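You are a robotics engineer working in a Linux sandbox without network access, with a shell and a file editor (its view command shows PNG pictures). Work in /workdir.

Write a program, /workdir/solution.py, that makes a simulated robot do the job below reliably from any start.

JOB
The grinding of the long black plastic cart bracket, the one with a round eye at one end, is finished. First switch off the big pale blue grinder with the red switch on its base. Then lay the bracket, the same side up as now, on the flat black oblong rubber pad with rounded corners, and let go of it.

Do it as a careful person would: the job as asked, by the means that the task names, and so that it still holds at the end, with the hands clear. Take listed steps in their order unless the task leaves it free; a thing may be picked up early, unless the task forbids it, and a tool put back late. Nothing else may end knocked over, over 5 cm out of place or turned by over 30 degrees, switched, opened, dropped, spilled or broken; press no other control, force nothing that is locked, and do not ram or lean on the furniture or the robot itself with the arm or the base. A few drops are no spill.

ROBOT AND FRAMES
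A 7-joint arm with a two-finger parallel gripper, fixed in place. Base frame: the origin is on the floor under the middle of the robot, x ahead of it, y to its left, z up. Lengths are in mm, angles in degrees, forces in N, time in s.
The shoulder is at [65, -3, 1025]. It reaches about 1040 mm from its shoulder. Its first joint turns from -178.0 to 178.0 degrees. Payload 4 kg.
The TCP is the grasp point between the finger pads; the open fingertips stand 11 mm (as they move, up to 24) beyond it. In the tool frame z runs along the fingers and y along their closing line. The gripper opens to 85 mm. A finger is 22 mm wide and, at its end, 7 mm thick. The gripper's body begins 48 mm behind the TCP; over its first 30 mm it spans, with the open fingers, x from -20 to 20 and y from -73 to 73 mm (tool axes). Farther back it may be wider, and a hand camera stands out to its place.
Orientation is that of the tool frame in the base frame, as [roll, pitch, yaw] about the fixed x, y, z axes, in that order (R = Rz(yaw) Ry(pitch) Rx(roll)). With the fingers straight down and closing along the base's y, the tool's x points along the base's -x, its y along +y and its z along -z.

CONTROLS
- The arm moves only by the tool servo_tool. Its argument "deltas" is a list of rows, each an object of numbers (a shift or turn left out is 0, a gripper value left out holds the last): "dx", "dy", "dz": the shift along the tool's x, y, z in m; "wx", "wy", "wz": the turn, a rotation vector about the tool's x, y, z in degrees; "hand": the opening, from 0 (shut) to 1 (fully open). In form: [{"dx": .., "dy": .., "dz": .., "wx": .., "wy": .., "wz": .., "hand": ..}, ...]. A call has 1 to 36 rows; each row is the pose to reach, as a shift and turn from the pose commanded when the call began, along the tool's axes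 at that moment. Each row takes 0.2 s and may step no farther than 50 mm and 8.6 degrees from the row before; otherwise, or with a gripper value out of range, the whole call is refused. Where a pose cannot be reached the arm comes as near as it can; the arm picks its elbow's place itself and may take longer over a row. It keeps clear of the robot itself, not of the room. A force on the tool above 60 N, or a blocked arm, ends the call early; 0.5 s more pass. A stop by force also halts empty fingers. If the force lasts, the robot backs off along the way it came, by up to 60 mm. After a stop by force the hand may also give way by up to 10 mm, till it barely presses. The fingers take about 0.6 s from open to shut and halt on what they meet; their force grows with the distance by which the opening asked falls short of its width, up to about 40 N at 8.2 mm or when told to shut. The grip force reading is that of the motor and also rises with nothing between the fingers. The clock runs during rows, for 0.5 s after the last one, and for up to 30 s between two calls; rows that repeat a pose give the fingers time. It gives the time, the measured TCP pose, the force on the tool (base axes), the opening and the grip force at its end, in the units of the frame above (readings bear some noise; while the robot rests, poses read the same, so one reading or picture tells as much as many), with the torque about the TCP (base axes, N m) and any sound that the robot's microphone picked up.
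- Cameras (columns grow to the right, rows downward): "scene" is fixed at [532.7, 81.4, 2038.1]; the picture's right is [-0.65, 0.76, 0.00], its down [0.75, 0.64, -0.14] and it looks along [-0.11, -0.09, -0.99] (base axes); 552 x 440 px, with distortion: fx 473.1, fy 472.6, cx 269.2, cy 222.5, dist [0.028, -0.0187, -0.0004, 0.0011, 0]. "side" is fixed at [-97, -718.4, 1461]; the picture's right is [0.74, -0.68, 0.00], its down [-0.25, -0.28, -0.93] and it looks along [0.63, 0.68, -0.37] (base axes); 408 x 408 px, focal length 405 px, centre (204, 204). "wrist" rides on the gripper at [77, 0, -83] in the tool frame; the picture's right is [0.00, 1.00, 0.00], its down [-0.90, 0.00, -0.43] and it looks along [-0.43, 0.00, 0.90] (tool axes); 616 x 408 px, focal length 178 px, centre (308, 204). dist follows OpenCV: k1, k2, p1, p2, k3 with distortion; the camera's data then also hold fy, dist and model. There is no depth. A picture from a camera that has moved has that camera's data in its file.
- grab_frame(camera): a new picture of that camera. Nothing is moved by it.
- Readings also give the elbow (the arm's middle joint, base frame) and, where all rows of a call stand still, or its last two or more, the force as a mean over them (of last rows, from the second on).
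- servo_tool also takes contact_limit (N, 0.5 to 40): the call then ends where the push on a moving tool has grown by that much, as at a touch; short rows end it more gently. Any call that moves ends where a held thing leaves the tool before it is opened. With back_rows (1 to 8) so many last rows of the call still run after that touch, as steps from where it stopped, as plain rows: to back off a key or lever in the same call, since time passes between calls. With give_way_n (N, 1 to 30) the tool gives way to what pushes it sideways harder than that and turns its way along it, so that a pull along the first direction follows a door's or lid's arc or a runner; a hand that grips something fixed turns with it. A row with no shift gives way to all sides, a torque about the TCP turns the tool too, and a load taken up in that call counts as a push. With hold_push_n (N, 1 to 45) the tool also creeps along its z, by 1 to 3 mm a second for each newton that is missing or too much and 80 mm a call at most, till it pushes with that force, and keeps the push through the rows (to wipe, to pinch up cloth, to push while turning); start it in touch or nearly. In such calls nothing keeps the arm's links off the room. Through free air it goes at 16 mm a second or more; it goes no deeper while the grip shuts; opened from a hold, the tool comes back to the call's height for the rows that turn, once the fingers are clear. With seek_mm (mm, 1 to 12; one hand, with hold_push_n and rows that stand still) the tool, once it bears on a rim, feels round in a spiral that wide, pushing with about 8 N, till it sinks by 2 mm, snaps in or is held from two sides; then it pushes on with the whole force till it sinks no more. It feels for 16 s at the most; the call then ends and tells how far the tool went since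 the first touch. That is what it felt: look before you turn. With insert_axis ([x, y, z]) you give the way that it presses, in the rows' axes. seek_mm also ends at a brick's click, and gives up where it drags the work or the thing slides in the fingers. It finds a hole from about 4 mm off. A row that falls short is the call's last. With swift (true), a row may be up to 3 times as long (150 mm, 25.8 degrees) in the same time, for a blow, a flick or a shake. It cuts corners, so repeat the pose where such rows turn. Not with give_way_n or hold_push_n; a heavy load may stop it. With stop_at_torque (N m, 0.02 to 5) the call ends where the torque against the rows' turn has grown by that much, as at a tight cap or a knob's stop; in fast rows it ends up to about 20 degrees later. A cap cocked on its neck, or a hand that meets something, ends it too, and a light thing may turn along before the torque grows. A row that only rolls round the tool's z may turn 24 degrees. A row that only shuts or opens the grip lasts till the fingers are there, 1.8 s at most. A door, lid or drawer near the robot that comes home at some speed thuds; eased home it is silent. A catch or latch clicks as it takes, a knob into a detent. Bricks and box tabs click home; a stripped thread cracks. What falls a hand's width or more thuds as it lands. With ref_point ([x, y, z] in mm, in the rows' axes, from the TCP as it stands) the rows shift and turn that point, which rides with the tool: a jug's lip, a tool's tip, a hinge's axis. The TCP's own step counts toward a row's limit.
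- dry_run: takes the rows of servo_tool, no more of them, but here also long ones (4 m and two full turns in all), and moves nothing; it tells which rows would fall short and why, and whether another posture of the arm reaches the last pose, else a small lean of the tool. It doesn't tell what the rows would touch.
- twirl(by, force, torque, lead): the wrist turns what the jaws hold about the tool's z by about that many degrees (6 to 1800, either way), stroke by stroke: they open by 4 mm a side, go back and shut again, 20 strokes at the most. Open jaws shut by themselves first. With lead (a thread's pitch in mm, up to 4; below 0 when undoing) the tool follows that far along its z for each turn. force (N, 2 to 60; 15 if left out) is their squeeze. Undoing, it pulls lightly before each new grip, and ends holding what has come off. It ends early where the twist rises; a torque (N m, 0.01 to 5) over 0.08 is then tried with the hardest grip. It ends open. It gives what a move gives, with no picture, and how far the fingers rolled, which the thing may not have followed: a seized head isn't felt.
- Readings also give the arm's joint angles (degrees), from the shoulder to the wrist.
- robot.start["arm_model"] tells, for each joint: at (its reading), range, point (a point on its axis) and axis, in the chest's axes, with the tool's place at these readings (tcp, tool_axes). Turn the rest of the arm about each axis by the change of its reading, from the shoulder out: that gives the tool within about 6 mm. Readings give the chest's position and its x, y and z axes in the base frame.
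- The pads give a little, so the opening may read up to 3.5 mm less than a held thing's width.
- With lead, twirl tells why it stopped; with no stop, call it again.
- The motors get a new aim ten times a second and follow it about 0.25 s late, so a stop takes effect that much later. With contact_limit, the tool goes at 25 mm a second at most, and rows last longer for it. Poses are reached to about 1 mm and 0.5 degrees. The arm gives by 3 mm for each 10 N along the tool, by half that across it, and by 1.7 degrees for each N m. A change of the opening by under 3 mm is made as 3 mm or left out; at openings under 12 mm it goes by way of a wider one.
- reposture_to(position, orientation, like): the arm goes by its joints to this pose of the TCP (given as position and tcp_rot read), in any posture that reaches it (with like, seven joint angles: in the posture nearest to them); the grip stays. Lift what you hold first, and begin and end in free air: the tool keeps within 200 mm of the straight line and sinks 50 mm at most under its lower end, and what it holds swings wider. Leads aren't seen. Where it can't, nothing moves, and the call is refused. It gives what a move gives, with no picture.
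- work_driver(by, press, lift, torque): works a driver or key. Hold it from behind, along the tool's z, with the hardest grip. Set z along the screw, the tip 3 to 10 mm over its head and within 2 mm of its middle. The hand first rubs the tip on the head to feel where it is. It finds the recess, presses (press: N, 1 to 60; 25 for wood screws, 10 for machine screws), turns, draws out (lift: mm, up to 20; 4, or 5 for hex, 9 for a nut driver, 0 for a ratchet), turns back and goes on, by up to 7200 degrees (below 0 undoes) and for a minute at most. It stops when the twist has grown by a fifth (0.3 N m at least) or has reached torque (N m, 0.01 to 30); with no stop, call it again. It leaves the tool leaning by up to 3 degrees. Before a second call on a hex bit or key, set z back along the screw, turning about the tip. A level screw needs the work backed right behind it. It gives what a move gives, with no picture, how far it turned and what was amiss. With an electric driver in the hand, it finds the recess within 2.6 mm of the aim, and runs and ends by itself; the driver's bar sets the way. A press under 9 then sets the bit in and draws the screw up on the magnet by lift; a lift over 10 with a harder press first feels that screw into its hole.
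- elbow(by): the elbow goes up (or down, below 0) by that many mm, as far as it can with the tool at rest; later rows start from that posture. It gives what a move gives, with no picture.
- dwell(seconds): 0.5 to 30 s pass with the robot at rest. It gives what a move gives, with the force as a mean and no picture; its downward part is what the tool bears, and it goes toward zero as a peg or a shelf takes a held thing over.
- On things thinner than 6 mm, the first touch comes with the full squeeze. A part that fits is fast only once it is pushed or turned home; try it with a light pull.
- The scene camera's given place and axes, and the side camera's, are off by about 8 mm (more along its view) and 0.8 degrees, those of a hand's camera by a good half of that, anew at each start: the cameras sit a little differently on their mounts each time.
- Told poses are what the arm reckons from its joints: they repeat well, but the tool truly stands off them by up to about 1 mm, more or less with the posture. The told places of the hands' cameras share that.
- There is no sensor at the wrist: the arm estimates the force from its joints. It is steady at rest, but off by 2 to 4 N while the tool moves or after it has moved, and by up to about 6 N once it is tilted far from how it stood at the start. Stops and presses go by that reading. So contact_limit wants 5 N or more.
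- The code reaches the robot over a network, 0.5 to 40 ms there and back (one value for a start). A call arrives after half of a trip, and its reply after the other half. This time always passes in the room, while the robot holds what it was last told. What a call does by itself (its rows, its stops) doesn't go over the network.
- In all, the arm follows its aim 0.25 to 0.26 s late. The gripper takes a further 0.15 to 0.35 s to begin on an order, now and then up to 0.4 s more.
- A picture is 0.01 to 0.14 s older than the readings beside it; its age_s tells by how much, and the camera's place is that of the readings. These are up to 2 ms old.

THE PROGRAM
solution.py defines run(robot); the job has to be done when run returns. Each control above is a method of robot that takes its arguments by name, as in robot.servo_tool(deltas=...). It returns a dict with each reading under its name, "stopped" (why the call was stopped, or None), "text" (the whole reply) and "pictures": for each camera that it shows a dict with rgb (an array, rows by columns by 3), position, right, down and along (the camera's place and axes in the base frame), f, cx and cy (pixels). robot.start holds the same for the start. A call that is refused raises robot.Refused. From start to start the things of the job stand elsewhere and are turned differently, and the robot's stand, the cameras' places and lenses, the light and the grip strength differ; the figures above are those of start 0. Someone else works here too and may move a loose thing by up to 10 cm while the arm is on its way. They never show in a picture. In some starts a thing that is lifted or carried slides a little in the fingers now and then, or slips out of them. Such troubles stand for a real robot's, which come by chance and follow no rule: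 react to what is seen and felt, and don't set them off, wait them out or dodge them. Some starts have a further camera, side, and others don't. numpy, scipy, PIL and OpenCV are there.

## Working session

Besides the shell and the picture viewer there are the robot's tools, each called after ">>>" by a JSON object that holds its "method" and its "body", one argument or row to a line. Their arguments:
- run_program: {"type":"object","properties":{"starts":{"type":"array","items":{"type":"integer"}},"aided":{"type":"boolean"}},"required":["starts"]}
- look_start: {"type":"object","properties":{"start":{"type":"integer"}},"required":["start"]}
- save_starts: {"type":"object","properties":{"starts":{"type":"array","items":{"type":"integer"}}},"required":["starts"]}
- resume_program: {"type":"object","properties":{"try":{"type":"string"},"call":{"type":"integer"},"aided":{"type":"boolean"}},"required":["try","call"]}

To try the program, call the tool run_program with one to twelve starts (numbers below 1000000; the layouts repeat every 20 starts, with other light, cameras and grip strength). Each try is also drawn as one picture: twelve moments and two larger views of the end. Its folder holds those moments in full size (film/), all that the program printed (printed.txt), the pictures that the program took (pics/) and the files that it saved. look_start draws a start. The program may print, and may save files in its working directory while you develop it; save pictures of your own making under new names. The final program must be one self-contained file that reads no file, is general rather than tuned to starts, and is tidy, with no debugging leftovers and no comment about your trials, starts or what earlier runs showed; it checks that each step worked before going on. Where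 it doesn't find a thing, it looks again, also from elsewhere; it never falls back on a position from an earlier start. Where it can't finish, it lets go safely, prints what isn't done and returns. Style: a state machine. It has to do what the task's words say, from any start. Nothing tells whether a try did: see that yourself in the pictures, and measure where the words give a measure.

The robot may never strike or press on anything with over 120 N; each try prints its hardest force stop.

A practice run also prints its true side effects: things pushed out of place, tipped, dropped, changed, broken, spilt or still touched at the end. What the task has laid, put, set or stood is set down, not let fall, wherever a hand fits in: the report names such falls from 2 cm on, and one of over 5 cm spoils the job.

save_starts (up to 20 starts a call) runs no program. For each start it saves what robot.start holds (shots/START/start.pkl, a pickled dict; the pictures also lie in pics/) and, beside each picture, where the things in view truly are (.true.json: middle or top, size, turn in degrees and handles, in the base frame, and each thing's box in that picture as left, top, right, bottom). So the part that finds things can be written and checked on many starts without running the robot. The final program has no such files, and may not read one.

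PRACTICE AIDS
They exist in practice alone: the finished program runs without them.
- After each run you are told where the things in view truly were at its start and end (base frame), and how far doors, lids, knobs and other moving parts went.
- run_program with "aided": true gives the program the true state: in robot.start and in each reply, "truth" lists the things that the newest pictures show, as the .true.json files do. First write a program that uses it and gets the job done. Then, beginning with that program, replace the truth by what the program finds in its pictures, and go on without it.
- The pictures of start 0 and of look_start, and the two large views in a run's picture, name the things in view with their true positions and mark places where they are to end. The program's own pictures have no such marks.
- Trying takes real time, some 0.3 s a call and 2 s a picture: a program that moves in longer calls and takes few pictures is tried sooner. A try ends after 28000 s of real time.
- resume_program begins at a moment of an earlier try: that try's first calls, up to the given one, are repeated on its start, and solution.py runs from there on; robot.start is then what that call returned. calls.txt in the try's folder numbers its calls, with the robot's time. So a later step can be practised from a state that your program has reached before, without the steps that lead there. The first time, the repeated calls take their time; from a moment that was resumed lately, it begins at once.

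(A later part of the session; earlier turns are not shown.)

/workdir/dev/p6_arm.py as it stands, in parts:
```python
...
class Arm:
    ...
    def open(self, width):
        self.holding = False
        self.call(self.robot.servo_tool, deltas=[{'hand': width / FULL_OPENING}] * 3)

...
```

>>> {"method": "run_program", "body": {
  "starts": [659852,760973,871094,982115,13236,24357,35478,46599,57606,68705,79808,90919]
}}

```text
start 659852: the program ran to its end; ended at 107 s after 77 calls; force stops 0; side effects: none; picture: runs/017_start659852/film.png
truly, at the start (base frame, mm): big grinder switch middle [573.0, 225.0, 952.0], turned to 25.0 degrees (shut -25.0, open 25.0); cracked cart bracket middle [525.0, 21.0, 1053.0], turned -90.0 degrees; rubber pad middle [578.0, -321.0, 908.0], turned -49.0 degrees; big grinder right eye shield middle [661.0, 20.0, 1199.0], turned to 160.0 degrees (shut -48.0, open 160.0); big grinder left eye shield middle [563.0, 470.0, 1145.0], turned to -48.0 degrees (shut -48.0, open 160.0); coarse grinding wheel middle [670.0, 20.0, 1062.0], turned to 128215.6 degrees (shut 0.0, open 360.0); fine grinding wheel middle [670.0, 470.0, 1062.0], turned to 128215.6 degrees (shut 0.0, open 360.0); backing pad middle [585.0, -22.0, 912.0], turned -90.0 degrees
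truly, at the end (base frame, mm): big grinder switch middle [573.0, 225.0, 942.0], turned to -24.9 degrees (shut -25.0, open 25.0); cracked cart bracket middle [581.0, -326.0, 935.0], turned -92.0 degrees; rubber pad middle [578.0, -321.0, 908.0], turned -49.0 degrees; drill bit middle [556.0, -220.0, 902.0], turned 6.0 degrees; drill bit middle [554.0, -214.0, 902.0], turned 6.0 degrees; drill bit middle [553.0, -207.0, 902.0], turned 6.0 degrees; drill bit middle [552.0, -201.0, 902.0], turned 6.0 degrees; drill bit middle [551.0, -194.0, 902.0], turned 6.0 degrees; drill bit middle [550.0, -187.0, 902.0], turned 6.0 degrees; drill bit middle [548.0, -181.0, 902.0], turned 6.0 degrees; hex nut middle [661.0, -202.0, 909.0], turned 17.0 degrees; shallow tin middle [670.0, -194.0, 915.0], turned -90.0 degrees; washer middle [682.0, -192.0, 905.0], turned -149.0 degrees; hex nut middle [686.0, -179.0, 909.0], turned -165.0 degrees; steel shim middle [735.0, -320.0, 901.0], turned -66.0 degrees; brass cap middle [724.0, -139.0, 904.0], turned -90.0 degrees
truly, parts that move: big grinder switch turns from -25 (shut) to 25 (open) degrees: 25 at the start, -24.9 to 25 on the way, -24.9 at the end; big grinder right eye shield turns from -48 (shut) to 160 (open) degrees: 160 at the start, 160 to 160 on the way, 160 at the end; big grinder left eye shield turns from -48 (shut) to 160 (open) degrees: -48 at the start, -48 to -48 on the way, -48 at the end; coarse grinding wheel turns from 0 (shut) to 360 (open) degrees: 128216 at the start, 128216 to 1.09945e+06 on the way, 1.09945e+06 at the end; fine grinding wheel turns from 0 (shut) to 360 (open) degrees: 128216 at the start, 128216 to 1.09944e+06 on the way, 1.09944e+06 at the end; small grinder right eye shield turns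 from -48 (shut) to 160 (open) degrees: 160 at the start, 160 to 160 on the way, 160 at the end; small grinding wheel turns from 0 (shut) to 360 (open) degrees: 0 at the start, 0 to 0 on the way, 0 at the end
Done.

start 760973: the program ran to its end; ended at 110 s after 77 calls; force stops 0; side effects: none; picture: runs/017_start760973/film.png
truly, at the start (base frame, mm): big grinder switch middle [523.0, 225.0, 952.0], turned to 25.0 degrees (shut -25.0, open 25.0); cracked cart bracket middle [475.0, 21.0, 1053.0], turned -90.0 degrees; rubber pad middle [531.0, -345.0, 908.0], turned 157.0 degrees; big grinder right eye shield middle [611.0, 20.0, 1199.0], turned to 160.0 degrees (shut -48.0, open 160.0); drill bit middle [498.0, -181.0, 902.0], turned 6.0 degrees; drill bit middle [500.0, -187.0, 902.0], turned 6.0 degrees; drill bit middle [501.0, -194.0, 902.0], turned 6.0 degrees; drill bit middle [502.0, -200.0, 902.0], turned 6.0 degrees; drill bit middle [503.0, -207.0, 902.0], turned 6.0 degrees; drill bit middle [504.0, -214.0, 902.0], turned 6.0 degrees; drill bit middle [506.0, -220.0, 902.0], turned 6.0 degrees; coarse grinding wheel middle [620.0, 20.0, 1062.0], turned to 128423.6 degrees (shut 0.0, open 360.0); backing pad middle [535.0, -21.0, 912.0], turned -90.0 degrees; hex nut middle [611.0, -202.0, 909.0], turned 17.0 degrees; shallow tin middle [620.0, -194.0, 915.0], turned -90.0 degrees; hex nut middle [636.0, -179.0, 909.0], turned -165.0 degrees
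truly, at the end (base frame, mm): big grinder switch middle [523.0, 225.0, 942.0], turned to -24.9 degrees (shut -25.0, open 25.0); cracked cart bracket middle [531.0, -347.0, 935.0], turned -90.0 degrees; rubber pad middle [531.0, -345.0, 908.0], turned 157.0 degrees; drill bit middle [506.0, -220.0, 902.0], turned 6.0 degrees; drill bit middle [504.0, -214.0, 902.0], turned 6.0 degrees; drill bit middle [503.0, -207.0, 902.0], turned 6.0 degrees; drill bit middle [502.0, -200.0, 902.0], turned 6.0 degrees; drill bit middle [501.0, -194.0, 902.0], turned 6.0 degrees; drill bit middle [500.0, -187.0, 902.0], turned 6.0 degrees; drill bit middle [498.0, -181.0, 902.0], turned 6.0 degrees; hex nut middle [611.0, -202.0, 909.0], turned 17.0 degrees; shallow tin middle [620.0, -194.0, 915.0], turned -90.0 degrees; washer middle [632.0, -191.0, 905.0], turned -149.0 degrees; hex nut middle [636.0, -179.0, 909.0], turned -165.0 degrees; steel shim middle [686.0, -320.0, 901.0], turned -66.0 degrees; tin can middle [699.0, -424.0, 967.0], turned -90.0 degrees
truly, parts that move: big grinder switch turns from -25 (shut) to 25 (open) degrees: 25 at the start, -24.9 to 25 on the way, -24.9 at the end; big grinder right eye shield turns from -48 (shut) to 160 (open) degrees: 160 at the start, 160 to 160 on the way, 160 at the end; coarse grinding wheel turns from 0 (shut) to 360 (open) degrees: 128424 at the start, 128424 to 1.28533e+06 on the way, 1.28533e+06 at the end; big grinder left eye shield turns from -48 (shut) to 160 (open) degrees: -48 at the start, -48 to -48 on the way, -48 at the end; fine grinding wheel turns from 0 (shut) to 360 (open) degrees: 475511 at the start, 475511 to 1.02028e+06 on the way, 1.02028e+06 at the end; small grinder right eye shield turns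 from -48 (shut) to 160 (open) degrees: 160 at the start, 160 to 160 on the way, 160 at the end; small grinding wheel turns from 0 (shut) to 360 (open) degrees: 0 at the start, 0 to 0 on the way, 0 at the end
Done.

start 871094: the program ran to its end; ended at 99 s after 77 calls; force stops 0; side effects: none; picture: runs/017_start871094/film.png
truly, at the start (base frame, mm): big grinder switch middle [573.0, 275.0, 952.0], turned to 25.0 degrees (shut -25.0, open 25.0); cracked cart bracket middle [525.0, 71.0, 1053.0], turned -90.0 degrees; rubber pad middle [559.0, -290.0, 908.0], turned -10.0 degrees; big grinder left eye shield middle [563.0, 520.0, 1145.0], turned to -48.0 degrees (shut -48.0, open 160.0); big grinder right eye shield middle [661.0, 70.0, 1199.0], turned to 160.0 degrees (shut -48.0, open 160.0); coarse grinding wheel middle [670.0, 70.0, 1062.0], turned to 124889.1 degrees (shut 0.0, open 360.0)
truly, at the end (base frame, mm): big grinder switch middle [573.0, 275.0, 942.0], turned to -24.9 degrees (shut -25.0, open 25.0); cracked cart bracket middle [562.0, -295.0, 935.0], turned -91.0 degrees; rubber pad middle [559.0, -290.0, 908.0], turned -10.0 degrees; drill bit middle [556.0, -170.0, 902.0], turned 6.0 degrees; drill bit middle [554.0, -164.0, 902.0], turned 6.0 degrees; drill bit middle [553.0, -157.0, 902.0], turned 6.0 degrees; drill bit middle [552.0, -150.0, 902.0], turned 6.0 degrees; drill bit middle [551.0, -144.0, 902.0], turned 6.0 degrees; drill bit middle [550.0, -137.0, 902.0], turned 6.0 degrees; drill bit middle [548.0, -131.0, 902.0], turned 6.0 degrees; hex nut middle [661.0, -152.0, 909.0], turned 17.0 degrees; shallow tin middle [670.0, -144.0, 915.0], turned -90.0 degrees; washer middle [682.0, -141.0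, 905.0], turned -149.0 degrees; hex nut middle [686.0, -129.0, 909.0], turned -165.0 degrees; steel shim middle [736.0, -270.0, 901.0], turned -66.0 degrees; tin can middle [749.0, -374.0, 967.0], turned -90.0 degrees
truly, parts that move: big grinder switch turns from -25 (shut) to 25 (open) degrees: 25 at the start, -24.9 to 25 on the way, -24.9 at the end; big grinder left eye shield turns from -48 (shut) to 160 (open) degrees: -48 at the start, -48 to -48 on the way, -48 at the end; big grinder right eye shield turns from -48 (shut) to 160 (open) degrees: 160 at the start, 160 to 160 on the way, 160 at the end; coarse grinding wheel turns from 0 (shut) to 360 (open) degrees: 124889 at the start, 124889 to 1.14468e+06 on the way, 1.14468e+06 at the end; fine grinding wheel turns from 0 (shut) to 360 (open) degrees: 273938 at the start, 273938 to 1.13784e+06 on the way, 1.13784e+06 at the end; small grinder right eye shield turns from -48 (shut) to 160 (open) degrees: 160 at the start, 160 to 160 on the way, 160 at the end; small grinding wheel turns from 0 (shut) to 360 (open) degrees: 0 at the start, 0 to 0 on the way, 0 at the end
Done.

start 982115: the program ran to its end; ended at 105 s after 77 calls; force stops 0; side effects: none; picture: runs/017_start982115/film.png
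truly, at the start (base frame, mm): big grinder switch middle [573.0, 275.0, 952.0], turned to 25.0 degrees (shut -25.0, open 25.0); cracked cart bracket middle [525.0, 71.0, 1053.0], turned -90.0 degrees; rubber pad middle [616.0, -281.0, 908.0], turned -7.0 degrees; big grinder right eye shield middle [661.0, 70.0, 1199.0], turned to 160.0 degrees (shut -48.0, open 160.0); coarse grinding wheel middle [670.0, 70.0, 1062.0], turned to 128631.5 degrees (shut 0.0, open 360.0); backing pad middle [585.0, 28.0, 912.0], turned -90.0 degrees; drill bit middle [548.0, -131.0, 902.0], turned 6.0 degrees; drill bit middle [550.0, -137.0, 902.0], turned 6.0 degrees; drill bit middle [551.0, -144.0, 902.0], turned 6.0 degrees; drill bit middle [552.0, -151.0, 902.0], turned 6.0 degrees; drill bit middle [553.0, -157.0, 902.0], turned 6.0 degrees; drill bit middle [554.0, -164.0, 902.0], turned 6.0 degrees; drill bit middle [556.0, -170.0, 902.0], turned 6.0 degrees
truly, at the end (base frame, mm): big grinder switch middle [573.0, 275.0, 942.0], turned to -24.9 degrees (shut -25.0, open 25.0); cracked cart bracket middle [616.0, -286.0, 935.0], turned -91.0 degrees; rubber pad middle [616.0, -281.0, 908.0], turned -7.0 degrees; drill bit middle [556.0, -170.0, 902.0], turned 6.0 degrees; drill bit middle [554.0, -164.0, 902.0], turned 6.0 degrees; drill bit middle [553.0, -157.0, 902.0], turned 6.0 degrees; drill bit middle [552.0, -151.0, 902.0], turned 6.0 degrees; drill bit middle [551.0, -144.0, 902.0], turned 6.0 degrees; drill bit middle [550.0, -137.0, 902.0], turned 6.0 degrees; drill bit middle [548.0, -131.0, 902.0], turned 6.0 degrees; shallow tin middle [670.0, -144.0, 915.0], turned -90.0 degrees; washer middle [682.0, -142.0, 905.0], turned -149.0 degrees; hex nut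 middle [686.0, -129.0, 909.0], turned -165.0 degrees; steel shim middle [735.0, -270.0, 901.0], turned -66.0 degrees; brass cap middle [724.0, -89.0, 904.0], turned -90.0 degrees; tin can middle [749.0, -374.0, 967.0], turned -90.0 degrees
truly, parts that move: big grinder switch turns from -25 (shut) to 25 (open) degrees: 25 at the start, -24.9 to 25 on the way, -24.9 at the end; big grinder right eye shield turns from -48 (shut) to 160 (open) degrees: 160 at the start, 160 to 160 on the way, 160 at the end; coarse grinding wheel turns from 0 (shut) to 360 (open) degrees: 128632 at the start, 128632 to 1.19239e+06 on the way, 1.19239e+06 at the end; big grinder left eye shield turns from -48 (shut) to 160 (open) degrees: -48 at the start, -48 to -48 on the way, -48 at the end; fine grinding wheel turns from 0 (shut) to 360 (open) degrees: 311350 at the start, 311350 to 912016 on the way, 912016 at the end; small grinder right eye shield turns from -48 (shut) to 160 (open) degrees: 160 at the start, 160 to 160 on the way, 160 at the end; small grinding wheel turns from 0 (shut) to 360 (open) degrees: 0 at the start, 0 to 0 on the way, 0 at the end
Done.

start 13236: the program ran to its end; ended at 94 s after 77 calls; force stops 0; side effects: none; picture: runs/017_start13236/film.png
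truly, at the start (base frame, mm): big grinder switch middle [573.0, 225.0, 952.0], turned to 25.0 degrees (shut -25.0, open 25.0); cracked cart bracket middle [525.0, 21.0, 1053.0], turned -90.0 degrees; rubber pad middle [627.0, -411.0, 908.0], turned -90.0 degrees; big grinder right eye shield middle [661.0, 20.0, 1199.0], turned to 160.0 degrees (shut -48.0, open 160.0); coarse grinding wheel middle [670.0, 20.0, 1062.0], turned to 132373.8 degrees (shut 0.0, open 360.0); backing pad middle [585.0, -21.0, 912.0], turned -90.0 degrees; big grinder left eye shield middle [563.0, 470.0, 1145.0], turned to -48.0 degrees (shut -48.0, open 160.0)
truly, at the end (base frame, mm): big grinder switch middle [573.0, 225.0, 942.0], turned to -24.9 degrees (shut -25.0, open 25.0); cracked cart bracket middle [619.0, -401.0, 935.0], turned -110.0 degrees; rubber pad middle [627.0, -411.0, 908.0], turned -90.0 degrees; drill bit middle [556.0, -220.0, 902.0], turned 6.0 degrees; drill bit middle [554.0, -214.0, 902.0], turned 6.0 degrees; drill bit middle [553.0, -207.0, 902.0], turned 6.0 degrees; drill bit middle [552.0, -200.0, 902.0], turned 6.0 degrees; drill bit middle [551.0, -194.0, 902.0], turned 6.0 degrees; drill bit middle [550.0, -187.0, 902.0], turned 6.0 degrees; drill bit middle [548.0, -181.0, 902.0], turned 6.0 degrees; hex nut middle [661.0, -202.0, 909.0], turned 17.0 degrees; tin can middle [749.0, -424.0, 967.0], turned -90.0 degrees; shallow tin middle [670.0, -194.0, 915.0], turned -90.0 degrees; welding rod stub middle [744.0, -425.0, 941.0], turned -81.0 degrees; steel shim middle [736.0, -320.0, 901.0], turned -66.0 degrees; washer middle [682.0, -191.0, 905.0], turned -149.0 degrees
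truly, parts that move: big grinder switch turns from -25 (shut) to 25 (open) degrees: 25 at the start, -24.9 to 25 on the way, -24.9 at the end; big grinder right eye shield turns from -48 (shut) to 160 (open) degrees: 160 at the start, 160 to 160 on the way, 160 at the end; coarse grinding wheel turns from 0 (shut) to 360 (open) degrees: 132374 at the start, 132374 to 1.0592e+06 on the way, 1.0592e+06 at the end; big grinder left eye shield turns from -48 (shut) to 160 (open) degrees: -48 at the start, -48 to -48 on the way, -48 at the end; fine grinding wheel turns from 0 (shut) to 360 (open) degrees: 261467 at the start, 261467 to 1.05362e+06 on the way, 1.05362e+06 at the end; small grinder right eye shield turns from -48 (shut) to 160 (open) degrees: 160 at the start, 160 to 160 on the way, 160 at the end; small grinding wheel turns from 0 (shut) to 360 (open) degrees: 0 at the start, 0 to 0 on the way, 0 at the end
Done.

start 24357: the program ran to its end; ended at 103 s after 77 calls; force stops 0; side effects: none; picture: runs/017_start24357/film.png
truly, at the start (base frame, mm): big grinder switch middle [573.0, 225.0, 952.0], turned to 25.0 degrees (shut -25.0, open 25.0); cracked cart bracket middle [525.0, 21.0, 1053.0], turned -90.0 degrees; rubber pad middle [566.0, -310.0, 908.0], turned 179.0 degrees; big grinder right eye shield middle [661.0, 20.0, 1199.0], turned to 160.0 degrees (shut -48.0, open 160.0); coarse grinding wheel middle [670.0, 20.0, 1062.0], turned to 131542.2 degrees (shut 0.0, open 360.0); backing pad middle [585.0, -22.0, 912.0], turned -90.0 degrees; drill bit middle [548.0, -181.0, 902.0], turned 6.0 degrees; drill bit middle [550.0, -187.0, 902.0], turned 6.0 degrees; drill bit middle [551.0, -194.0, 902.0], turned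 6.0 degrees; drill bit middle [552.0, -201.0, 902.0], turned 6.0 degrees; drill bit middle [553.0, -207.0, 902.0], turned 6.0 degrees; drill bit middle [554.0, -214.0, 902.0], turned 6.0 degrees; drill bit middle [556.0, -220.0, 902.0], turned 6.0 degrees
truly, at the end (base frame, mm): big grinder switch middle [573.0, 225.0, 942.0], turned to -24.9 degrees (shut -25.0, open 25.0); cracked cart bracket middle [566.0, -311.0, 935.0], turned -90.0 degrees; rubber pad middle [566.0, -310.0, 908.0], turned 179.0 degrees; drill bit middle [556.0, -220.0, 902.0], turned 6.0 degrees; drill bit middle [554.0, -214.0, 902.0], turned 6.0 degrees; drill bit middle [553.0, -207.0, 902.0], turned 6.0 degrees; drill bit middle [552.0, -201.0, 902.0], turned 6.0 degrees; drill bit middle [551.0, -194.0, 902.0], turned 6.0 degrees; drill bit middle [550.0, -187.0, 902.0], turned 6.0 degrees; drill bit middle [548.0, -181.0, 902.0], turned 6.0 degrees; hex nut middle [661.0, -202.0, 909.0], turned 17.0 degrees; shallow tin middle [670.0, -194.0, 915.0], turned -90.0 degrees; washer middle [682.0, -192.0, 905.0], turned -149.0 degrees; hex nut middle [686.0, -179.0, 909.0], turned -165.0 degrees; backing pad middle [585.0, -22.0, 912.0], turned -90.0 degrees; steel shim middle [735.0, -320.0, 901.0], turned -66.0 degrees
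truly, parts that move: big grinder switch turns from -25 (shut) to 25 (open) degrees: 25 at the start, -24.9 to 25 on the way, -24.9 at the end; big grinder right eye shield turns from -48 (shut) to 160 (open) degrees: 160 at the start, 160 to 160 on the way, 160 at the end; coarse grinding wheel turns from 0 (shut) to 360 (open) degrees: 131542 at the start, 131542 to 1.17123e+06 on the way, 1.17123e+06 at the end; big grinder left eye shield turns from -48 (shut) to 160 (open) degrees: -48 at the start, -48 to -48 on the way, -48 at the end; fine grinding wheel turns from 0 (shut) to 360 (open) degrees: 288903 at the start, 288903 to 896354 on the way, 896354 at the end; small grinder right eye shield turns from -48 (shut) to 160 (open) degrees: 160 at the start, 160 to 160 on the way, 160 at the end; small grinding wheel turns from 0 (shut) to 360 (open) degrees: 0 at the start, 0 to 0 on the way, 0 at the end
Done.

start 35478: the program ran to its end; ended at 117 s after 77 calls; force stops 0; side effects: none; picture: runs/017_start35478/film.png
truly, at the start (base frame, mm): big grinder switch middle [623.0, 225.0, 952.0], turned to 25.0 degrees (shut -25.0, open 25.0); cracked cart bracket middle [575.0, 21.0, 1053.0], turned -90.0 degrees; rubber pad middle [630.0, -396.0, 908.0], turned 173.0 degrees; drill bit middle [598.0, -181.0, 902.0], turned 6.0 degrees; drill bit middle [600.0, -187.0, 902.0], turned 6.0 degrees; drill bit middle [601.0, -194.0, 902.0], turned 6.0 degrees; drill bit middle [602.0, -200.0, 902.0], turned 6.0 degrees; big grinder right eye shield middle [711.0, 20.0, 1199.0], turned to 160.0 degrees (shut -48.0, open 160.0); drill bit middle [603.0, -207.0, 902.0], turned 6.0 degrees; drill bit middle [604.0, -214.0, 902.0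], turned 6.0 degrees; drill bit middle [606.0, -220.0, 902.0], turned 6.0 degrees
truly, at the end (base frame, mm): big grinder switch middle [623.0, 225.0, 942.0], turned to -24.9 degrees (shut -25.0, open 25.0); cracked cart bracket middle [628.0, -399.0, 935.0], turned -95.0 degrees; rubber pad middle [630.0, -396.0, 908.0], turned 173.0 degrees; drill bit middle [606.0, -220.0, 902.0], turned 6.0 degrees; drill bit middle [604.0, -214.0, 902.0], turned 6.0 degrees; drill bit middle [603.0, -207.0, 902.0], turned 6.0 degrees; drill bit middle [602.0, -200.0, 902.0], turned 6.0 degrees; drill bit middle [601.0, -194.0, 902.0], turned 6.0 degrees; drill bit middle [600.0, -187.0, 902.0], turned 6.0 degrees; drill bit middle [598.0, -181.0, 902.0], turned 6.0 degrees; hex nut middle [711.0, -202.0, 909.0], turned 17.0 degrees; shallow tin middle [720.0, -194.0, 915.0], turned -90.0 degrees; tin can middle [799.0, -424.0, 967.0], turned -90.0 degrees; washer middle [732.0, -191.0, 905.0], turned -149.0 degrees; welding rod stub middle [794.0, -425.0, 941.0], turned -81.0 degrees; steel shim middle [786.0, -320.0, 901.0], turned -66.0 degrees
truly, parts that move: big grinder switch turns from -25 (shut) to 25 (open) degrees: 25 at the start, -24.9 to 25 on the way, -24.9 at the end; big grinder right eye shield turns from -48 (shut) to 160 (open) degrees: 160 at the start, 160 to 160 on the way, 160 at the end; coarse grinding wheel turns from 0 (shut) to 360 (open) degrees: 474264 at the start, 474264 to 1.39277e+06 on the way, 1.39277e+06 at the end; big grinder left eye shield turns from -48 (shut) to 160 (open) degrees: -48 at the start, -48 to -48 on the way, -48 at the end; fine grinding wheel turns from 0 (shut) to 360 (open) degrees: 521841 at the start, 521841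 to 1.13055e+06 on the way, 1.13055e+06 at the end; small grinder right eye shield turns from -48 (shut) to 160 (open) degrees: 160 at the start, 160 to 160 on the way, 160 at the end; small grinding wheel turns from 0 (shut) to 360 (open) degrees: 0 at the start, 0 to 0 on the way, 0 at the end
Done.

start 46599: the program ran to its end; ended at 159 s after 121 calls; force stops 0; side effects: none; picture: runs/017_start46599/film.png
truly, at the start (base frame, mm): big grinder switch middle [573.0, 225.0, 952.0], turned to 25.0 degrees (shut -25.0, open 25.0); cracked cart bracket middle [525.0, 21.0, 1053.0], turned -90.0 degrees; rubber pad middle [551.0, -334.0, 908.0], turned -180.0 degrees; big grinder right eye shield middle [661.0, 20.0, 1199.0], turned to 160.0 degrees (shut -48.0, open 160.0); coarse grinding wheel middle [670.0, 20.0, 1062.0], turned to 131958.0 degrees (shut 0.0, open 360.0); drill bit middle [548.0, -181.0, 902.0], turned 6.0 degrees; drill bit middle [550.0, -187.0, 902.0], turned 6.0 degrees; drill bit middle [551.0, -194.0, 902.0], turned 6.0 degrees; drill bit middle [552.0, -200.0, 902.0], turned 6.0 degrees; drill bit middle [553.0, -207.0, 902.0], turned 6.0 degrees; drill bit middle [554.0, -214.0, 902.0], turned 6.0 degrees; drill bit middle [556.0, -220.0, 902.0], turned 6.0 degrees; backing pad middle [585.0, -21.0, 912.0], turned -90.0 degrees; hex nut middle [661.0, -202.0, 909.0], turned 17.0 degrees
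truly, at the end (base frame, mm): big grinder switch middle [573.0, 225.0, 942.0], turned to -24.9 degrees (shut -25.0, open 25.0); cracked cart bracket middle [550.0, -336.0, 935.0], turned -90.0 degrees; rubber pad middle [551.0, -334.0, 908.0], turned -180.0 degrees; wide tape roll middle [651.0, -557.0, 946.0], turned -90.0 degrees; tin can middle [749.0, -424.0, 967.0], turned -90.0 degrees; welding rod stub middle [759.0, -423.0, 942.0], turned -85.0 degrees; bent steel pipe middle [595.0, -651.0, 909.0], turned -90.0 degrees; drill bit middle [556.0, -220.0, 902.0], turned 6.0 degrees; steel shim middle [736.0, -320.0, 901.0], turned -66.0 degrees; drill bit middle [554.0, -214.0, 902.0], turned 6.0 degrees; drill bit middle [553.0, -207.0, 902.0], turned 6.0 degrees; drill bit middle [552.0, -200.0, 902.0], turned 6.0 degrees; white filler rod middle [780.0, -350.0, 904.0], turned 13.0 degrees; drill bit middle [551.0, -194.0, 902.0], turned 6.0 degrees; drill bit middle [550.0, -187.0, 902.0], turned 6.0 degrees; hex nut middle [661.0, -202.0, 909.0], turned 17.0 degrees
truly, parts that move: big grinder switch turns from -25 (shut) to 25 (open) degrees: 25 at the start, -24.9 to 25 on the way, -24.9 at the end; big grinder right eye shield turns from -48 (shut) to 160 (open) degrees: 160 at the start, 160 to 160 on the way, 160 at the end; coarse grinding wheel turns from 0 (shut) to 360 (open) degrees: 131958 at the start, 131958 to 1.31022e+06 on the way, 1.31022e+06 at the end; big grinder left eye shield turns from -48 (shut) to 160 (open) degrees: -48 at the start, -48 to -48 on the way, -48 at the end; fine grinding wheel turns from 0 (shut) to 360 (open) degrees: 520386 at the start, 520386 to 1.03419e+06 on the way, 1.03419e+06 at the end; small grinder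 right eye shield turns from -48 (shut) to 160 (open) degrees: 160 at the start, 160 to 160 on the way, 160 at the end; small grinding wheel turns from 0 (shut) to 360 (open) degrees: 0 at the start, 0 to 0 on the way, 0 at the end
follow_pad: the pad was not found again
find_pad: the pad was not found
Not done: the bracket is not laid on the pad.

start 57606: the program ran to its end; ended at 109 s after 77 calls; force stops 0; side effects: none; picture: runs/017_start57606/film.png
truly, at the start (base frame, mm): big grinder switch middle [523.0, 225.0, 952.0], turned to 25.0 degrees (shut -25.0, open 25.0); cracked cart bracket middle [475.0, 21.0, 1053.0], turned -90.0 degrees; rubber pad middle [564.0, -388.0, 908.0], turned -178.0 degrees; drill bit middle [498.0, -181.0, 902.0], turned 6.0 degrees; drill bit middle [500.0, -187.0, 902.0], turned 6.0 degrees; drill bit middle [501.0, -194.0, 902.0], turned 6.0 degrees; drill bit middle [502.0, -200.0, 902.0], turned 6.0 degrees; drill bit middle [503.0, -207.0, 902.0], turned 6.0 degrees; drill bit middle [504.0, -214.0, 902.0], turned 6.0 degrees; drill bit middle [506.0, -220.0, 902.0], turned 6.0 degrees; big grinder right eye shield middle [611.0, 20.0, 1199.0], turned to 160.0 degrees (shut -48.0, open 160.0); coarse grinding wheel middle [620.0, 20.0, 1062.0], turned to 125512.8 degrees (shut 0.0, open 360.0); backing pad middle [535.0, -22.0, 912.0], turned -90.0 degrees; hex nut middle [611.0, -202.0, 909.0], turned 17.0 degrees; shallow tin middle [620.0, -194.0, 915.0], turned -90.0 degrees
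truly, at the end (base frame, mm): big grinder switch middle [523.0, 225.0, 942.0], turned to -24.9 degrees (shut -25.0, open 25.0); cracked cart bracket middle [563.0, -392.0, 935.0], turned -105.0 degrees; rubber pad middle [564.0, -388.0, 908.0], turned -178.0 degrees; drill bit middle [506.0, -220.0, 902.0], turned 6.0 degrees; drill bit middle [504.0, -214.0, 902.0], turned 6.0 degrees; drill bit middle [503.0, -207.0, 902.0], turned 6.0 degrees; drill bit middle [502.0, -200.0, 902.0], turned 6.0 degrees; drill bit middle [501.0, -194.0, 902.0], turned 6.0 degrees; drill bit middle [500.0, -187.0, 902.0], turned 6.0 degrees; drill bit middle [498.0, -181.0, 902.0], turned 6.0 degrees; hex nut middle [611.0, -202.0, 909.0], turned 17.0 degrees; shallow tin middle [620.0, -194.0, 915.0], turned -90.0 degrees; tin can middle [699.0, -424.0, 967.0], turned -90.0 degrees; steel shim middle [685.0, -320.0, 901.0], turned -66.0 degrees; washer middle [632.0, -192.0, 905.0], turned -149.0 degrees; welding rod stub middle [694.0, -425.0, 941.0], turned -81.0 degrees
truly, parts that move: big grinder switch turns from -25 (shut) to 25 (open) degrees: 25 at the start, -24.9 to 25 on the way, -24.9 at the end; big grinder right eye shield turns from -48 (shut) to 160 (open) degrees: 160 at the start, 160 to 160 on the way, 160 at the end; coarse grinding wheel turns from 0 (shut) to 360 (open) degrees: 125513 at the start, 125513 to 1.30898e+06 on the way, 1.30898e+06 at the end; big grinder left eye shield turns from -48 (shut) to 160 (open) degrees: -48 at the start, -48 to -48 on the way, -48 at the end; fine grinding wheel turns from 0 (shut) to 360 (open) degrees: 467823 at the start, 467823 to 1.30402e+06 on the way, 1.30402e+06 at the end; small grinder right eye shield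 turns from -48 (shut) to 160 (open) degrees: 160 at the start, 160 to 160 on the way, 160 at the end; small grinding wheel turns from 0 (shut) to 360 (open) degrees: 0 at the start, 0 to 0 on the way, 0 at the end
Done.

start 68705: the program ran to its end; ended at 107 s after 77 calls; force stops 0; side effects: none; picture: runs/017_start68705/film.png
truly, at the start (base frame, mm): big grinder switch middle [623.0, 225.0, 952.0], turned to 25.0 degrees (shut -25.0, open 25.0); cracked cart bracket middle [575.0, 21.0, 1053.0], turned -90.0 degrees; rubber pad middle [663.0, -416.0, 908.0], turned -98.0 degrees; big grinder right eye shield middle [711.0, 20.0, 1199.0], turned to 160.0 degrees (shut -48.0, open 160.0); coarse grinding wheel middle [720.0, 20.0, 1062.0], turned to 128631.5 degrees (shut 0.0, open 360.0); backing pad middle [635.0, -22.0, 912.0], turned -90.0 degrees
truly, at the end (base frame, mm): big grinder switch middle [623.0, 225.0, 942.0], turned to -24.9 degrees (shut -25.0, open 25.0); cracked cart bracket middle [653.0, -413.0, 935.0], turned -106.0 degrees; rubber pad middle [663.0, -416.0, 908.0], turned -98.0 degrees; drill bit middle [606.0, -220.0, 902.0], turned 6.0 degrees; drill bit middle [604.0, -214.0, 902.0], turned 6.0 degrees; drill bit middle [603.0, -207.0, 902.0], turned 6.0 degrees; drill bit middle [602.0, -201.0, 902.0], turned 6.0 degrees; drill bit middle [601.0, -194.0, 902.0], turned 6.0 degrees; drill bit middle [600.0, -187.0, 902.0], turned 6.0 degrees; drill bit middle [598.0, -181.0, 902.0], turned 6.0 degrees; hex nut middle [711.0, -202.0, 909.0], turned 17.0 degrees; tin can middle [799.0, -424.0, 967.0], turned -90.0 degrees; welding rod stub middle [794.0, -425.0, 941.0], turned -81.0 degrees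; welding rod stub middle [798.0, -425.0, 939.0], turned -89.0 degrees; shallow tin middle [720.0, -194.0, 915.0], turned -90.0 degrees; steel shim middle [785.0, -320.0, 901.0], turned -66.0 degrees
truly, parts that move: big grinder switch turns from -25 (shut) to 25 (open) degrees: 25 at the start, -24.9 to 25 on the way, -24.9 at the end; big grinder right eye shield turns from -48 (shut) to 160 (open) degrees: 160 at the start, 160 to 160 on the way, 160 at the end; coarse grinding wheel turns from 0 (shut) to 360 (open) degrees: 128632 at the start, 128632 to 1.22808e+06 on the way, 1.22808e+06 at the end; big grinder left eye shield turns from -48 (shut) to 160 (open) degrees: -48 at the start, -48 to -48 on the way, -48 at the end; fine grinding wheel turns from 0 (shut) to 360 (open) degrees: 314467 at the start, 314467 to 955737 on the way, 955737 at the end; small grinder right eye shield turns from -48 (shut) to 160 (open) degrees: 160 at the start, 160 to 160 on the way, 160 at the end; small grinding wheel turns from 0 (shut) to 360 (open) degrees: 0 at the start, 0 to 0 on the way, 0 at the end
Done.

start 79808: the program ran to its end; ended at 111 s after 77 calls; force stops 0; side effects: none; picture: runs/017_start79808/film.png
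truly, at the start (base frame, mm): big grinder switch middle [573.0, 175.0, 952.0], turned to 25.0 degrees (shut -25.0, open 25.0); cracked cart bracket middle [525.0, -29.0, 1053.0], turned -90.0 degrees; rubber pad middle [612.0, -464.0, 908.0], turned -24.0 degrees; big grinder right eye shield middle [661.0, -30.0, 1199.0], turned to 160.0 degrees (shut -48.0, open 160.0); drill bit middle [548.0, -231.0, 902.0], turned 6.0 degrees; drill bit middle [550.0, -237.0, 902.0], turned 6.0 degrees; drill bit middle [551.0, -244.0, 902.0], turned 6.0 degrees; drill bit middle [552.0, -251.0, 902.0], turned 6.0 degrees; drill bit middle [553.0, -257.0, 902.0], turned 6.0 degrees; drill bit middle [554.0, -264.0, 902.0], turned 6.0 degrees; coarse grinding wheel middle [670.0, -30.0, 1062.0], turned to 127799.8 degrees (shut 0.0, open 360.0); drill bit middle [556.0, -270.0, 902.0], turned 6.0 degrees; backing pad middle [585.0, -72.0, 912.0], turned -90.0 degrees
truly, at the end (base frame, mm): big grinder switch middle [573.0, 175.0, 942.0], turned to -24.9 degrees (shut -25.0, open 25.0); cracked cart bracket middle [600.0, -466.0, 935.0], turned -110.0 degrees; rubber pad middle [612.0, -464.0, 908.0], turned -24.0 degrees; drill bit middle [556.0, -270.0, 902.0], turned 6.0 degrees; drill bit middle [554.0, -264.0, 902.0], turned 6.0 degrees; drill bit middle [553.0, -257.0, 902.0], turned 6.0 degrees; drill bit middle [552.0, -251.0, 902.0], turned 6.0 degrees; drill bit middle [551.0, -244.0, 902.0], turned 6.0 degrees; drill bit middle [550.0, -237.0, 902.0], turned 6.0 degrees; drill bit middle [548.0, -231.0, 902.0], turned 6.0 degrees; tin can middle [749.0, -474.0, 967.0], turned -90.0 degrees; hex nut middle [661.0, -252.0, 909.0], turned 17.0 degrees; welding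 rod stub middle [744.0, -475.0, 941.0], turned -81.0 degrees; welding rod stub middle [748.0, -475.0, 939.0], turned -89.0 degrees; shallow tin middle [670.0, -244.0, 915.0], turned -90.0 degrees; steel shim middle [735.0, -370.0, 901.0], turned -66.0 degrees
truly, parts that move: big grinder switch turns from -25 (shut) to 25 (open) degrees: 25 at the start, -24.9 to 25 on the way, -24.9 at the end; big grinder right eye shield turns from -48 (shut) to 160 (open) degrees: 160 at the start, 160 to 160 on the way, 160 at the end; coarse grinding wheel turns from 0 (shut) to 360 (open) degrees: 127800 at the start, 127800 to 1.31976e+06 on the way, 1.31976e+06 at the end; big grinder left eye shield turns from -48 (shut) to 160 (open) degrees: -48 at the start, -48 to -48 on the way, -48 at the end; fine grinding wheel turns from 0 (shut) to 360 (open) degrees: 478835 at the start, 478835 to 1.31712e+06 on the way, 1.31712e+06 at the end; small grinder right eye shield turns from -48 (shut) to 160 (open) degrees: 160 at the start, 160 to 160 on the way, 160 at the end; small grinding wheel turns from 0 (shut) to 360 (open) degrees: 0 at the start, 0 to 0 on the way, 0 at the end
Done.

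start 90919: the program ran to its end; ended at 112 s after 77 calls; force stops 0; side effects: none; picture: runs/017_start90919/film.png
truly, at the start (base frame, mm): big grinder switch middle [573.0, 225.0, 952.0], turned to 25.0 degrees (shut -25.0, open 25.0); cracked cart bracket middle [525.0, 21.0, 1053.0], turned -90.0 degrees; rubber pad middle [551.0, -334.0, 908.0], turned 180.0 degrees; big grinder right eye shield middle [661.0, 20.0, 1199.0], turned to 160.0 degrees (shut -48.0, open 160.0); coarse grinding wheel middle [670.0, 20.0, 1062.0], turned to 136532.0 degrees (shut 0.0, open 360.0); backing pad middle [585.0, -22.0, 912.0], turned -90.0 degrees; drill bit middle [548.0, -181.0, 902.0], turned 6.0 degrees; drill bit middle [550.0, -187.0, 902.0], turned 6.0 degrees; drill bit middle [551.0, -194.0, 902.0], turned 6.0 degrees; drill bit middle [552.0, -201.0, 902.0], turned 6.0 degrees; drill bit middle [553.0, -207.0, 902.0], turned 6.0 degrees; drill bit middle [554.0, -214.0, 902.0], turned 6.0 degrees; drill bit middle [556.0, -220.0, 902.0], turned 6.0 degrees
truly, at the end (base frame, mm): big grinder switch middle [573.0, 225.0, 942.0], turned to -24.9 degrees (shut -25.0, open 25.0); cracked cart bracket middle [551.0, -339.0, 935.0], turned -91.0 degrees; rubber pad middle [551.0, -334.0, 908.0], turned -180.0 degrees; drill bit middle [556.0, -220.0, 902.0], turned 6.0 degrees; drill bit middle [554.0, -214.0, 902.0], turned 6.0 degrees; drill bit middle [553.0, -207.0, 902.0], turned 6.0 degrees; drill bit middle [552.0, -201.0, 902.0], turned 6.0 degrees; drill bit middle [551.0, -194.0, 902.0], turned 6.0 degrees; drill bit middle [550.0, -187.0, 902.0], turned 6.0 degrees; drill bit middle [548.0, -181.0, 902.0], turned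 6.0 degrees; hex nut middle [661.0, -202.0, 909.0], turned 17.0 degrees; shallow tin middle [670.0, -194.0, 915.0], turned -90.0 degrees; washer middle [682.0, -192.0, 905.0], turned -149.0 degrees; hex nut middle [686.0, -179.0, 909.0], turned -165.0 degrees; steel shim middle [735.0, -320.0, 901.0], turned -66.0 degrees; backing pad middle [585.0, -22.0, 912.0], turned -90.0 degrees
truly, parts that move: big grinder switch turns from -25 (shut) to 25 (open) degrees: 25 at the start, -24.9 to 25 on the way, -24.9 at the end; big grinder right eye shield turns from -48 (shut) to 160 (open) degrees: 160 at the start, 160 to 160 on the way, 160 at the end; coarse grinding wheel turns from 0 (shut) to 360 (open) degrees: 136532 at the start, 136532 to 1.36e+06 on the way, 1.36e+06 at the end; big grinder left eye shield turns from -48 (shut) to 160 (open) degrees: -48 at the start, -48 to -48 on the way, -48 at the end; fine grinding wheel turns from 0 (shut) to 360 (open) degrees: 534098 at the start, 534098 to 1.09163e+06 on the way, 1.09163e+06 at the end; small grinder right eye shield turns from -48 (shut) to 160 (open) degrees: 160 at the start, 160 to 160 on the way, 160 at the end; small grinding wheel turns from 0 (shut) to 360 (open) degrees: 0 at the start, 0 to 0 on the way, 0 at the end
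Done.
```

View /workdir/runs/017_start46599/film.png

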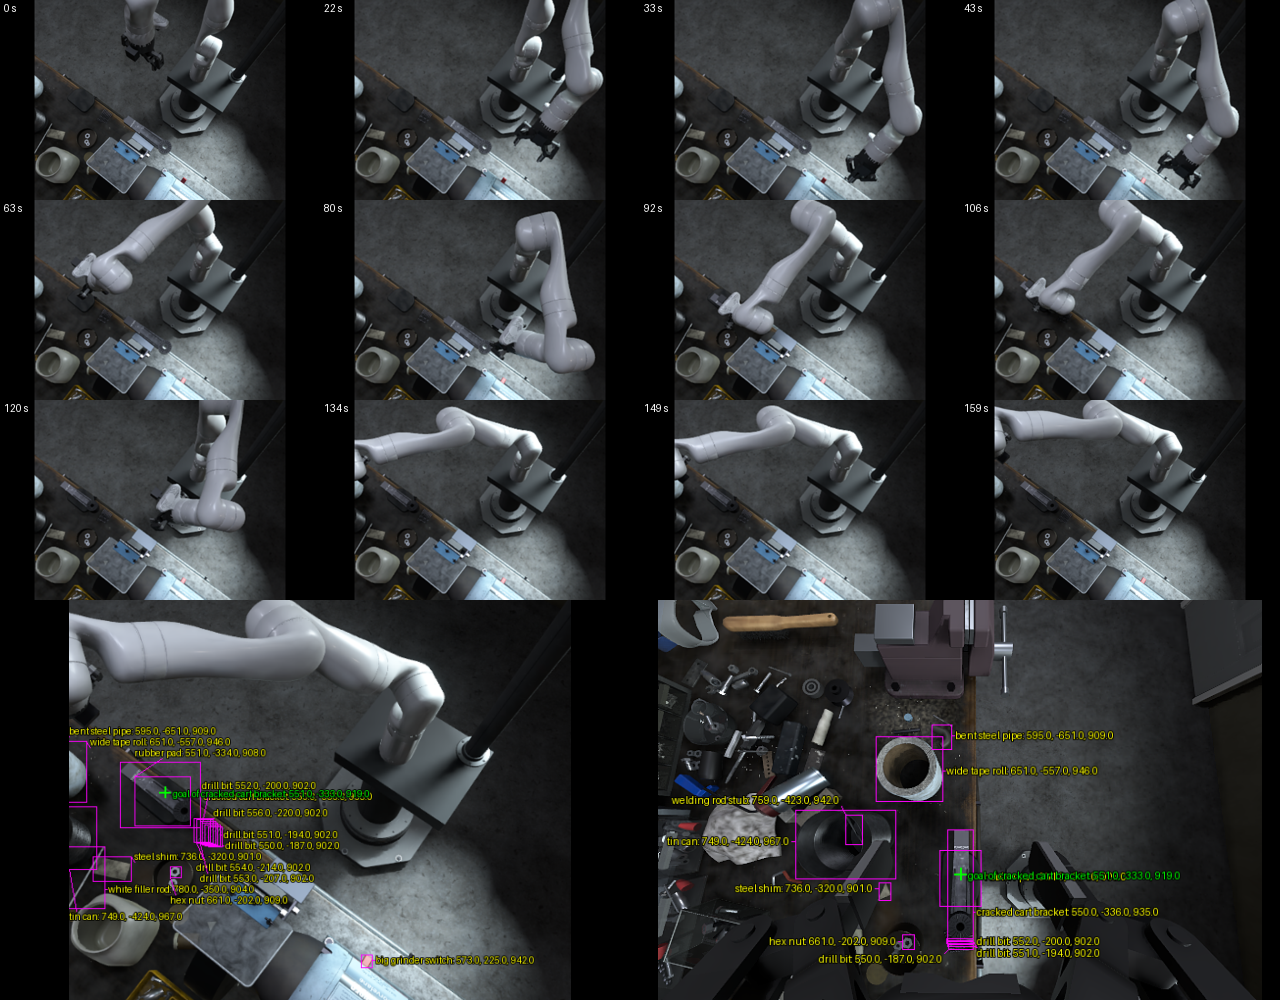

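```bash
cd /workdir/runs/017_start46599; ls . pics | head -120; cut -c1-150 calls.txt | sed -n '55,125p'
```

```text
.:
calls.txt
film
film.png
pics
printed.txt
solution.py

pics:
000_scene.json
000_scene.png
000_side.json
000_side.png
000_wrist.json
000_wrist.png
006_wrist.json
006_wrist.png
008_wrist.json
008_wrist.png
010_wrist.json
010_wrist.png
013_wrist.json
013_wrist.png
015_wrist.json
015_wrist.png
017_wrist.json
017_wrist.png
020_wrist.json
020_wrist.png
022_wrist.json
022_wrist.png
024_wrist.json
024_wrist.png
035_wrist.json
035_wrist.png
037_wrist.json
037_wrist.png
045_wrist.json
045_wrist.png
047_wrist.json
047_wrist.png
050_wrist.json
050_wrist.png
052_wrist.json
052_wrist.png
054_wrist.json
054_wrist.png
056_wrist.json
056_wrist.png
060_wrist.json
060_wrist.png
062_wrist.json
062_wrist.png
066_wrist.json
066_wrist.png
070_wrist.json
070_wrist.png
077_wrist.json
077_wrist.png
079_wrist.json
079_wrist.png
081_wrist.json
081_wrist.png
084_wrist.json
084_wrist.png
086_wrist.json
086_wrist.png
097_wrist.json
097_wrist.png
099_wrist.json
099_wrist.png
102_wrist.json
102_wrist.png
104_wrist.json
104_wrist.png
106_wrist.json
106_wrist.png
109_wrist.json
109_wrist.png
111_wrist.json
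111_wrist.png
113_wrist.json
113_wrist.png
115_wrist.json
115_wrist.png
118_wrist.json
118_wrist.png
121_wrist.json
121_wrist.png
123_wrist.json
123_wrist.png
125_wrist.json
125_wrist.png
127_wrist.json
127_wrist.png
129_wrist.json
129_wrist.png
132_wrist.json
132_wrist.png
134_wrist.json
134_wrist.png
136_wrist.json
136_wrist.png
138_wrist.json
138_wrist.png
140_wrist.json
140_wrist.png
55 80.9 s servo_tool
56 80.9 s grab_frame
57 83.9 s servo_tool
58 85.6 s servo_tool
59 85.7 s grab_frame
60 87.3 s servo_tool
61 88.4 s servo_tool
62 90.5 s servo_tool
63 92.1 s servo_tool
64 93.4 s servo_tool
65 93.4 s grab_frame
66 95.2 s servo_tool
67 95.2 s grab_frame
68 96.8 s servo_tool
69 96.9 s grab_frame
70 98.6 s servo_tool
71 98.7 s grab_frame
72 100.7 s servo_tool
73 100.7 s grab_frame
74 103.4 s servo_tool
75 105.9 s servo_tool
76 107.4 s servo_tool
77 108.9 s servo_tool
78 111.2 s servo_tool
79 112.9 s servo_tool
80 115.4 s servo_tool
81 116.8 s servo_tool
82 116.8 s grab_frame
83 117.7 s servo_tool
84 117.8 s grab_frame
85 119.9 s servo_tool
86 119.9 s grab_frame
87 122.0 s servo_tool
88 122.0 s grab_frame
89 124.9 s servo_tool
90 124.9 s grab_frame
91 126.3 s servo_tool
92 126.3 s grab_frame
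93 128.4 s servo_tool
94 128.4 s grab_frame
95 130.5 s servo_tool
96 130.6 s grab_frame
97 132.5 s servo_tool
98 132.5 s grab_frame
99 133.8 s servo_tool
100 133.8 s grab_frame
101 140.9 s servo_tool
102 141.0 s grab_frame
103 143.1 s servo_tool
104 143.1 s grab_frame
105 144.6 s servo_tool
106 144.6 s grab_frame
107 146.0 s servo_tool
108 146.0 s grab_frame
109 147.9 s servo_tool
110 147.9 s grab_frame
111 149.1 s servo_tool
112 149.1 s grab_frame
113 151.8 s servo_tool
114 151.8 s grab_frame
115 153.5 s servo_tool
116 153.5 s grab_frame
117 155.1 s servo_tool
118 155.1 s grab_frame
119 156.6 s servo_tool
120 156.6 s grab_frame
121 158.6 s servo_tool
```

```bash
cd /workdir/runs/017_start46599/pics; python3 - <<'E'
from PIL import Image
import numpy as np
names=['045','047','050','077','079','081','084','086']
ims=[np.array(Image.open(f'{n}_wrist.png').convert('RGB')) for n in names]
ims=[(255*(i/255.)**0.55).astype(np.uint8) for i in ims]
rows=[np.hstack(ims[i:i+2]) for i in range(0,8,2)]
Image.fromarray(np.vstack(rows)).save('/tmp/m1.png')
E
cat 077_wrist.json
```

```text
{"position": [587.4, -307.9, 1102.6], "right": [-0.9999, 0.005, -0.0107], "down": [0.0058, 0.9967, -0.082], "along": [0.0102, -0.0821, -0.9966], "f": 177.5, "cx": 308.0, "cy": 204.0, "age_s": 0.03}
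```

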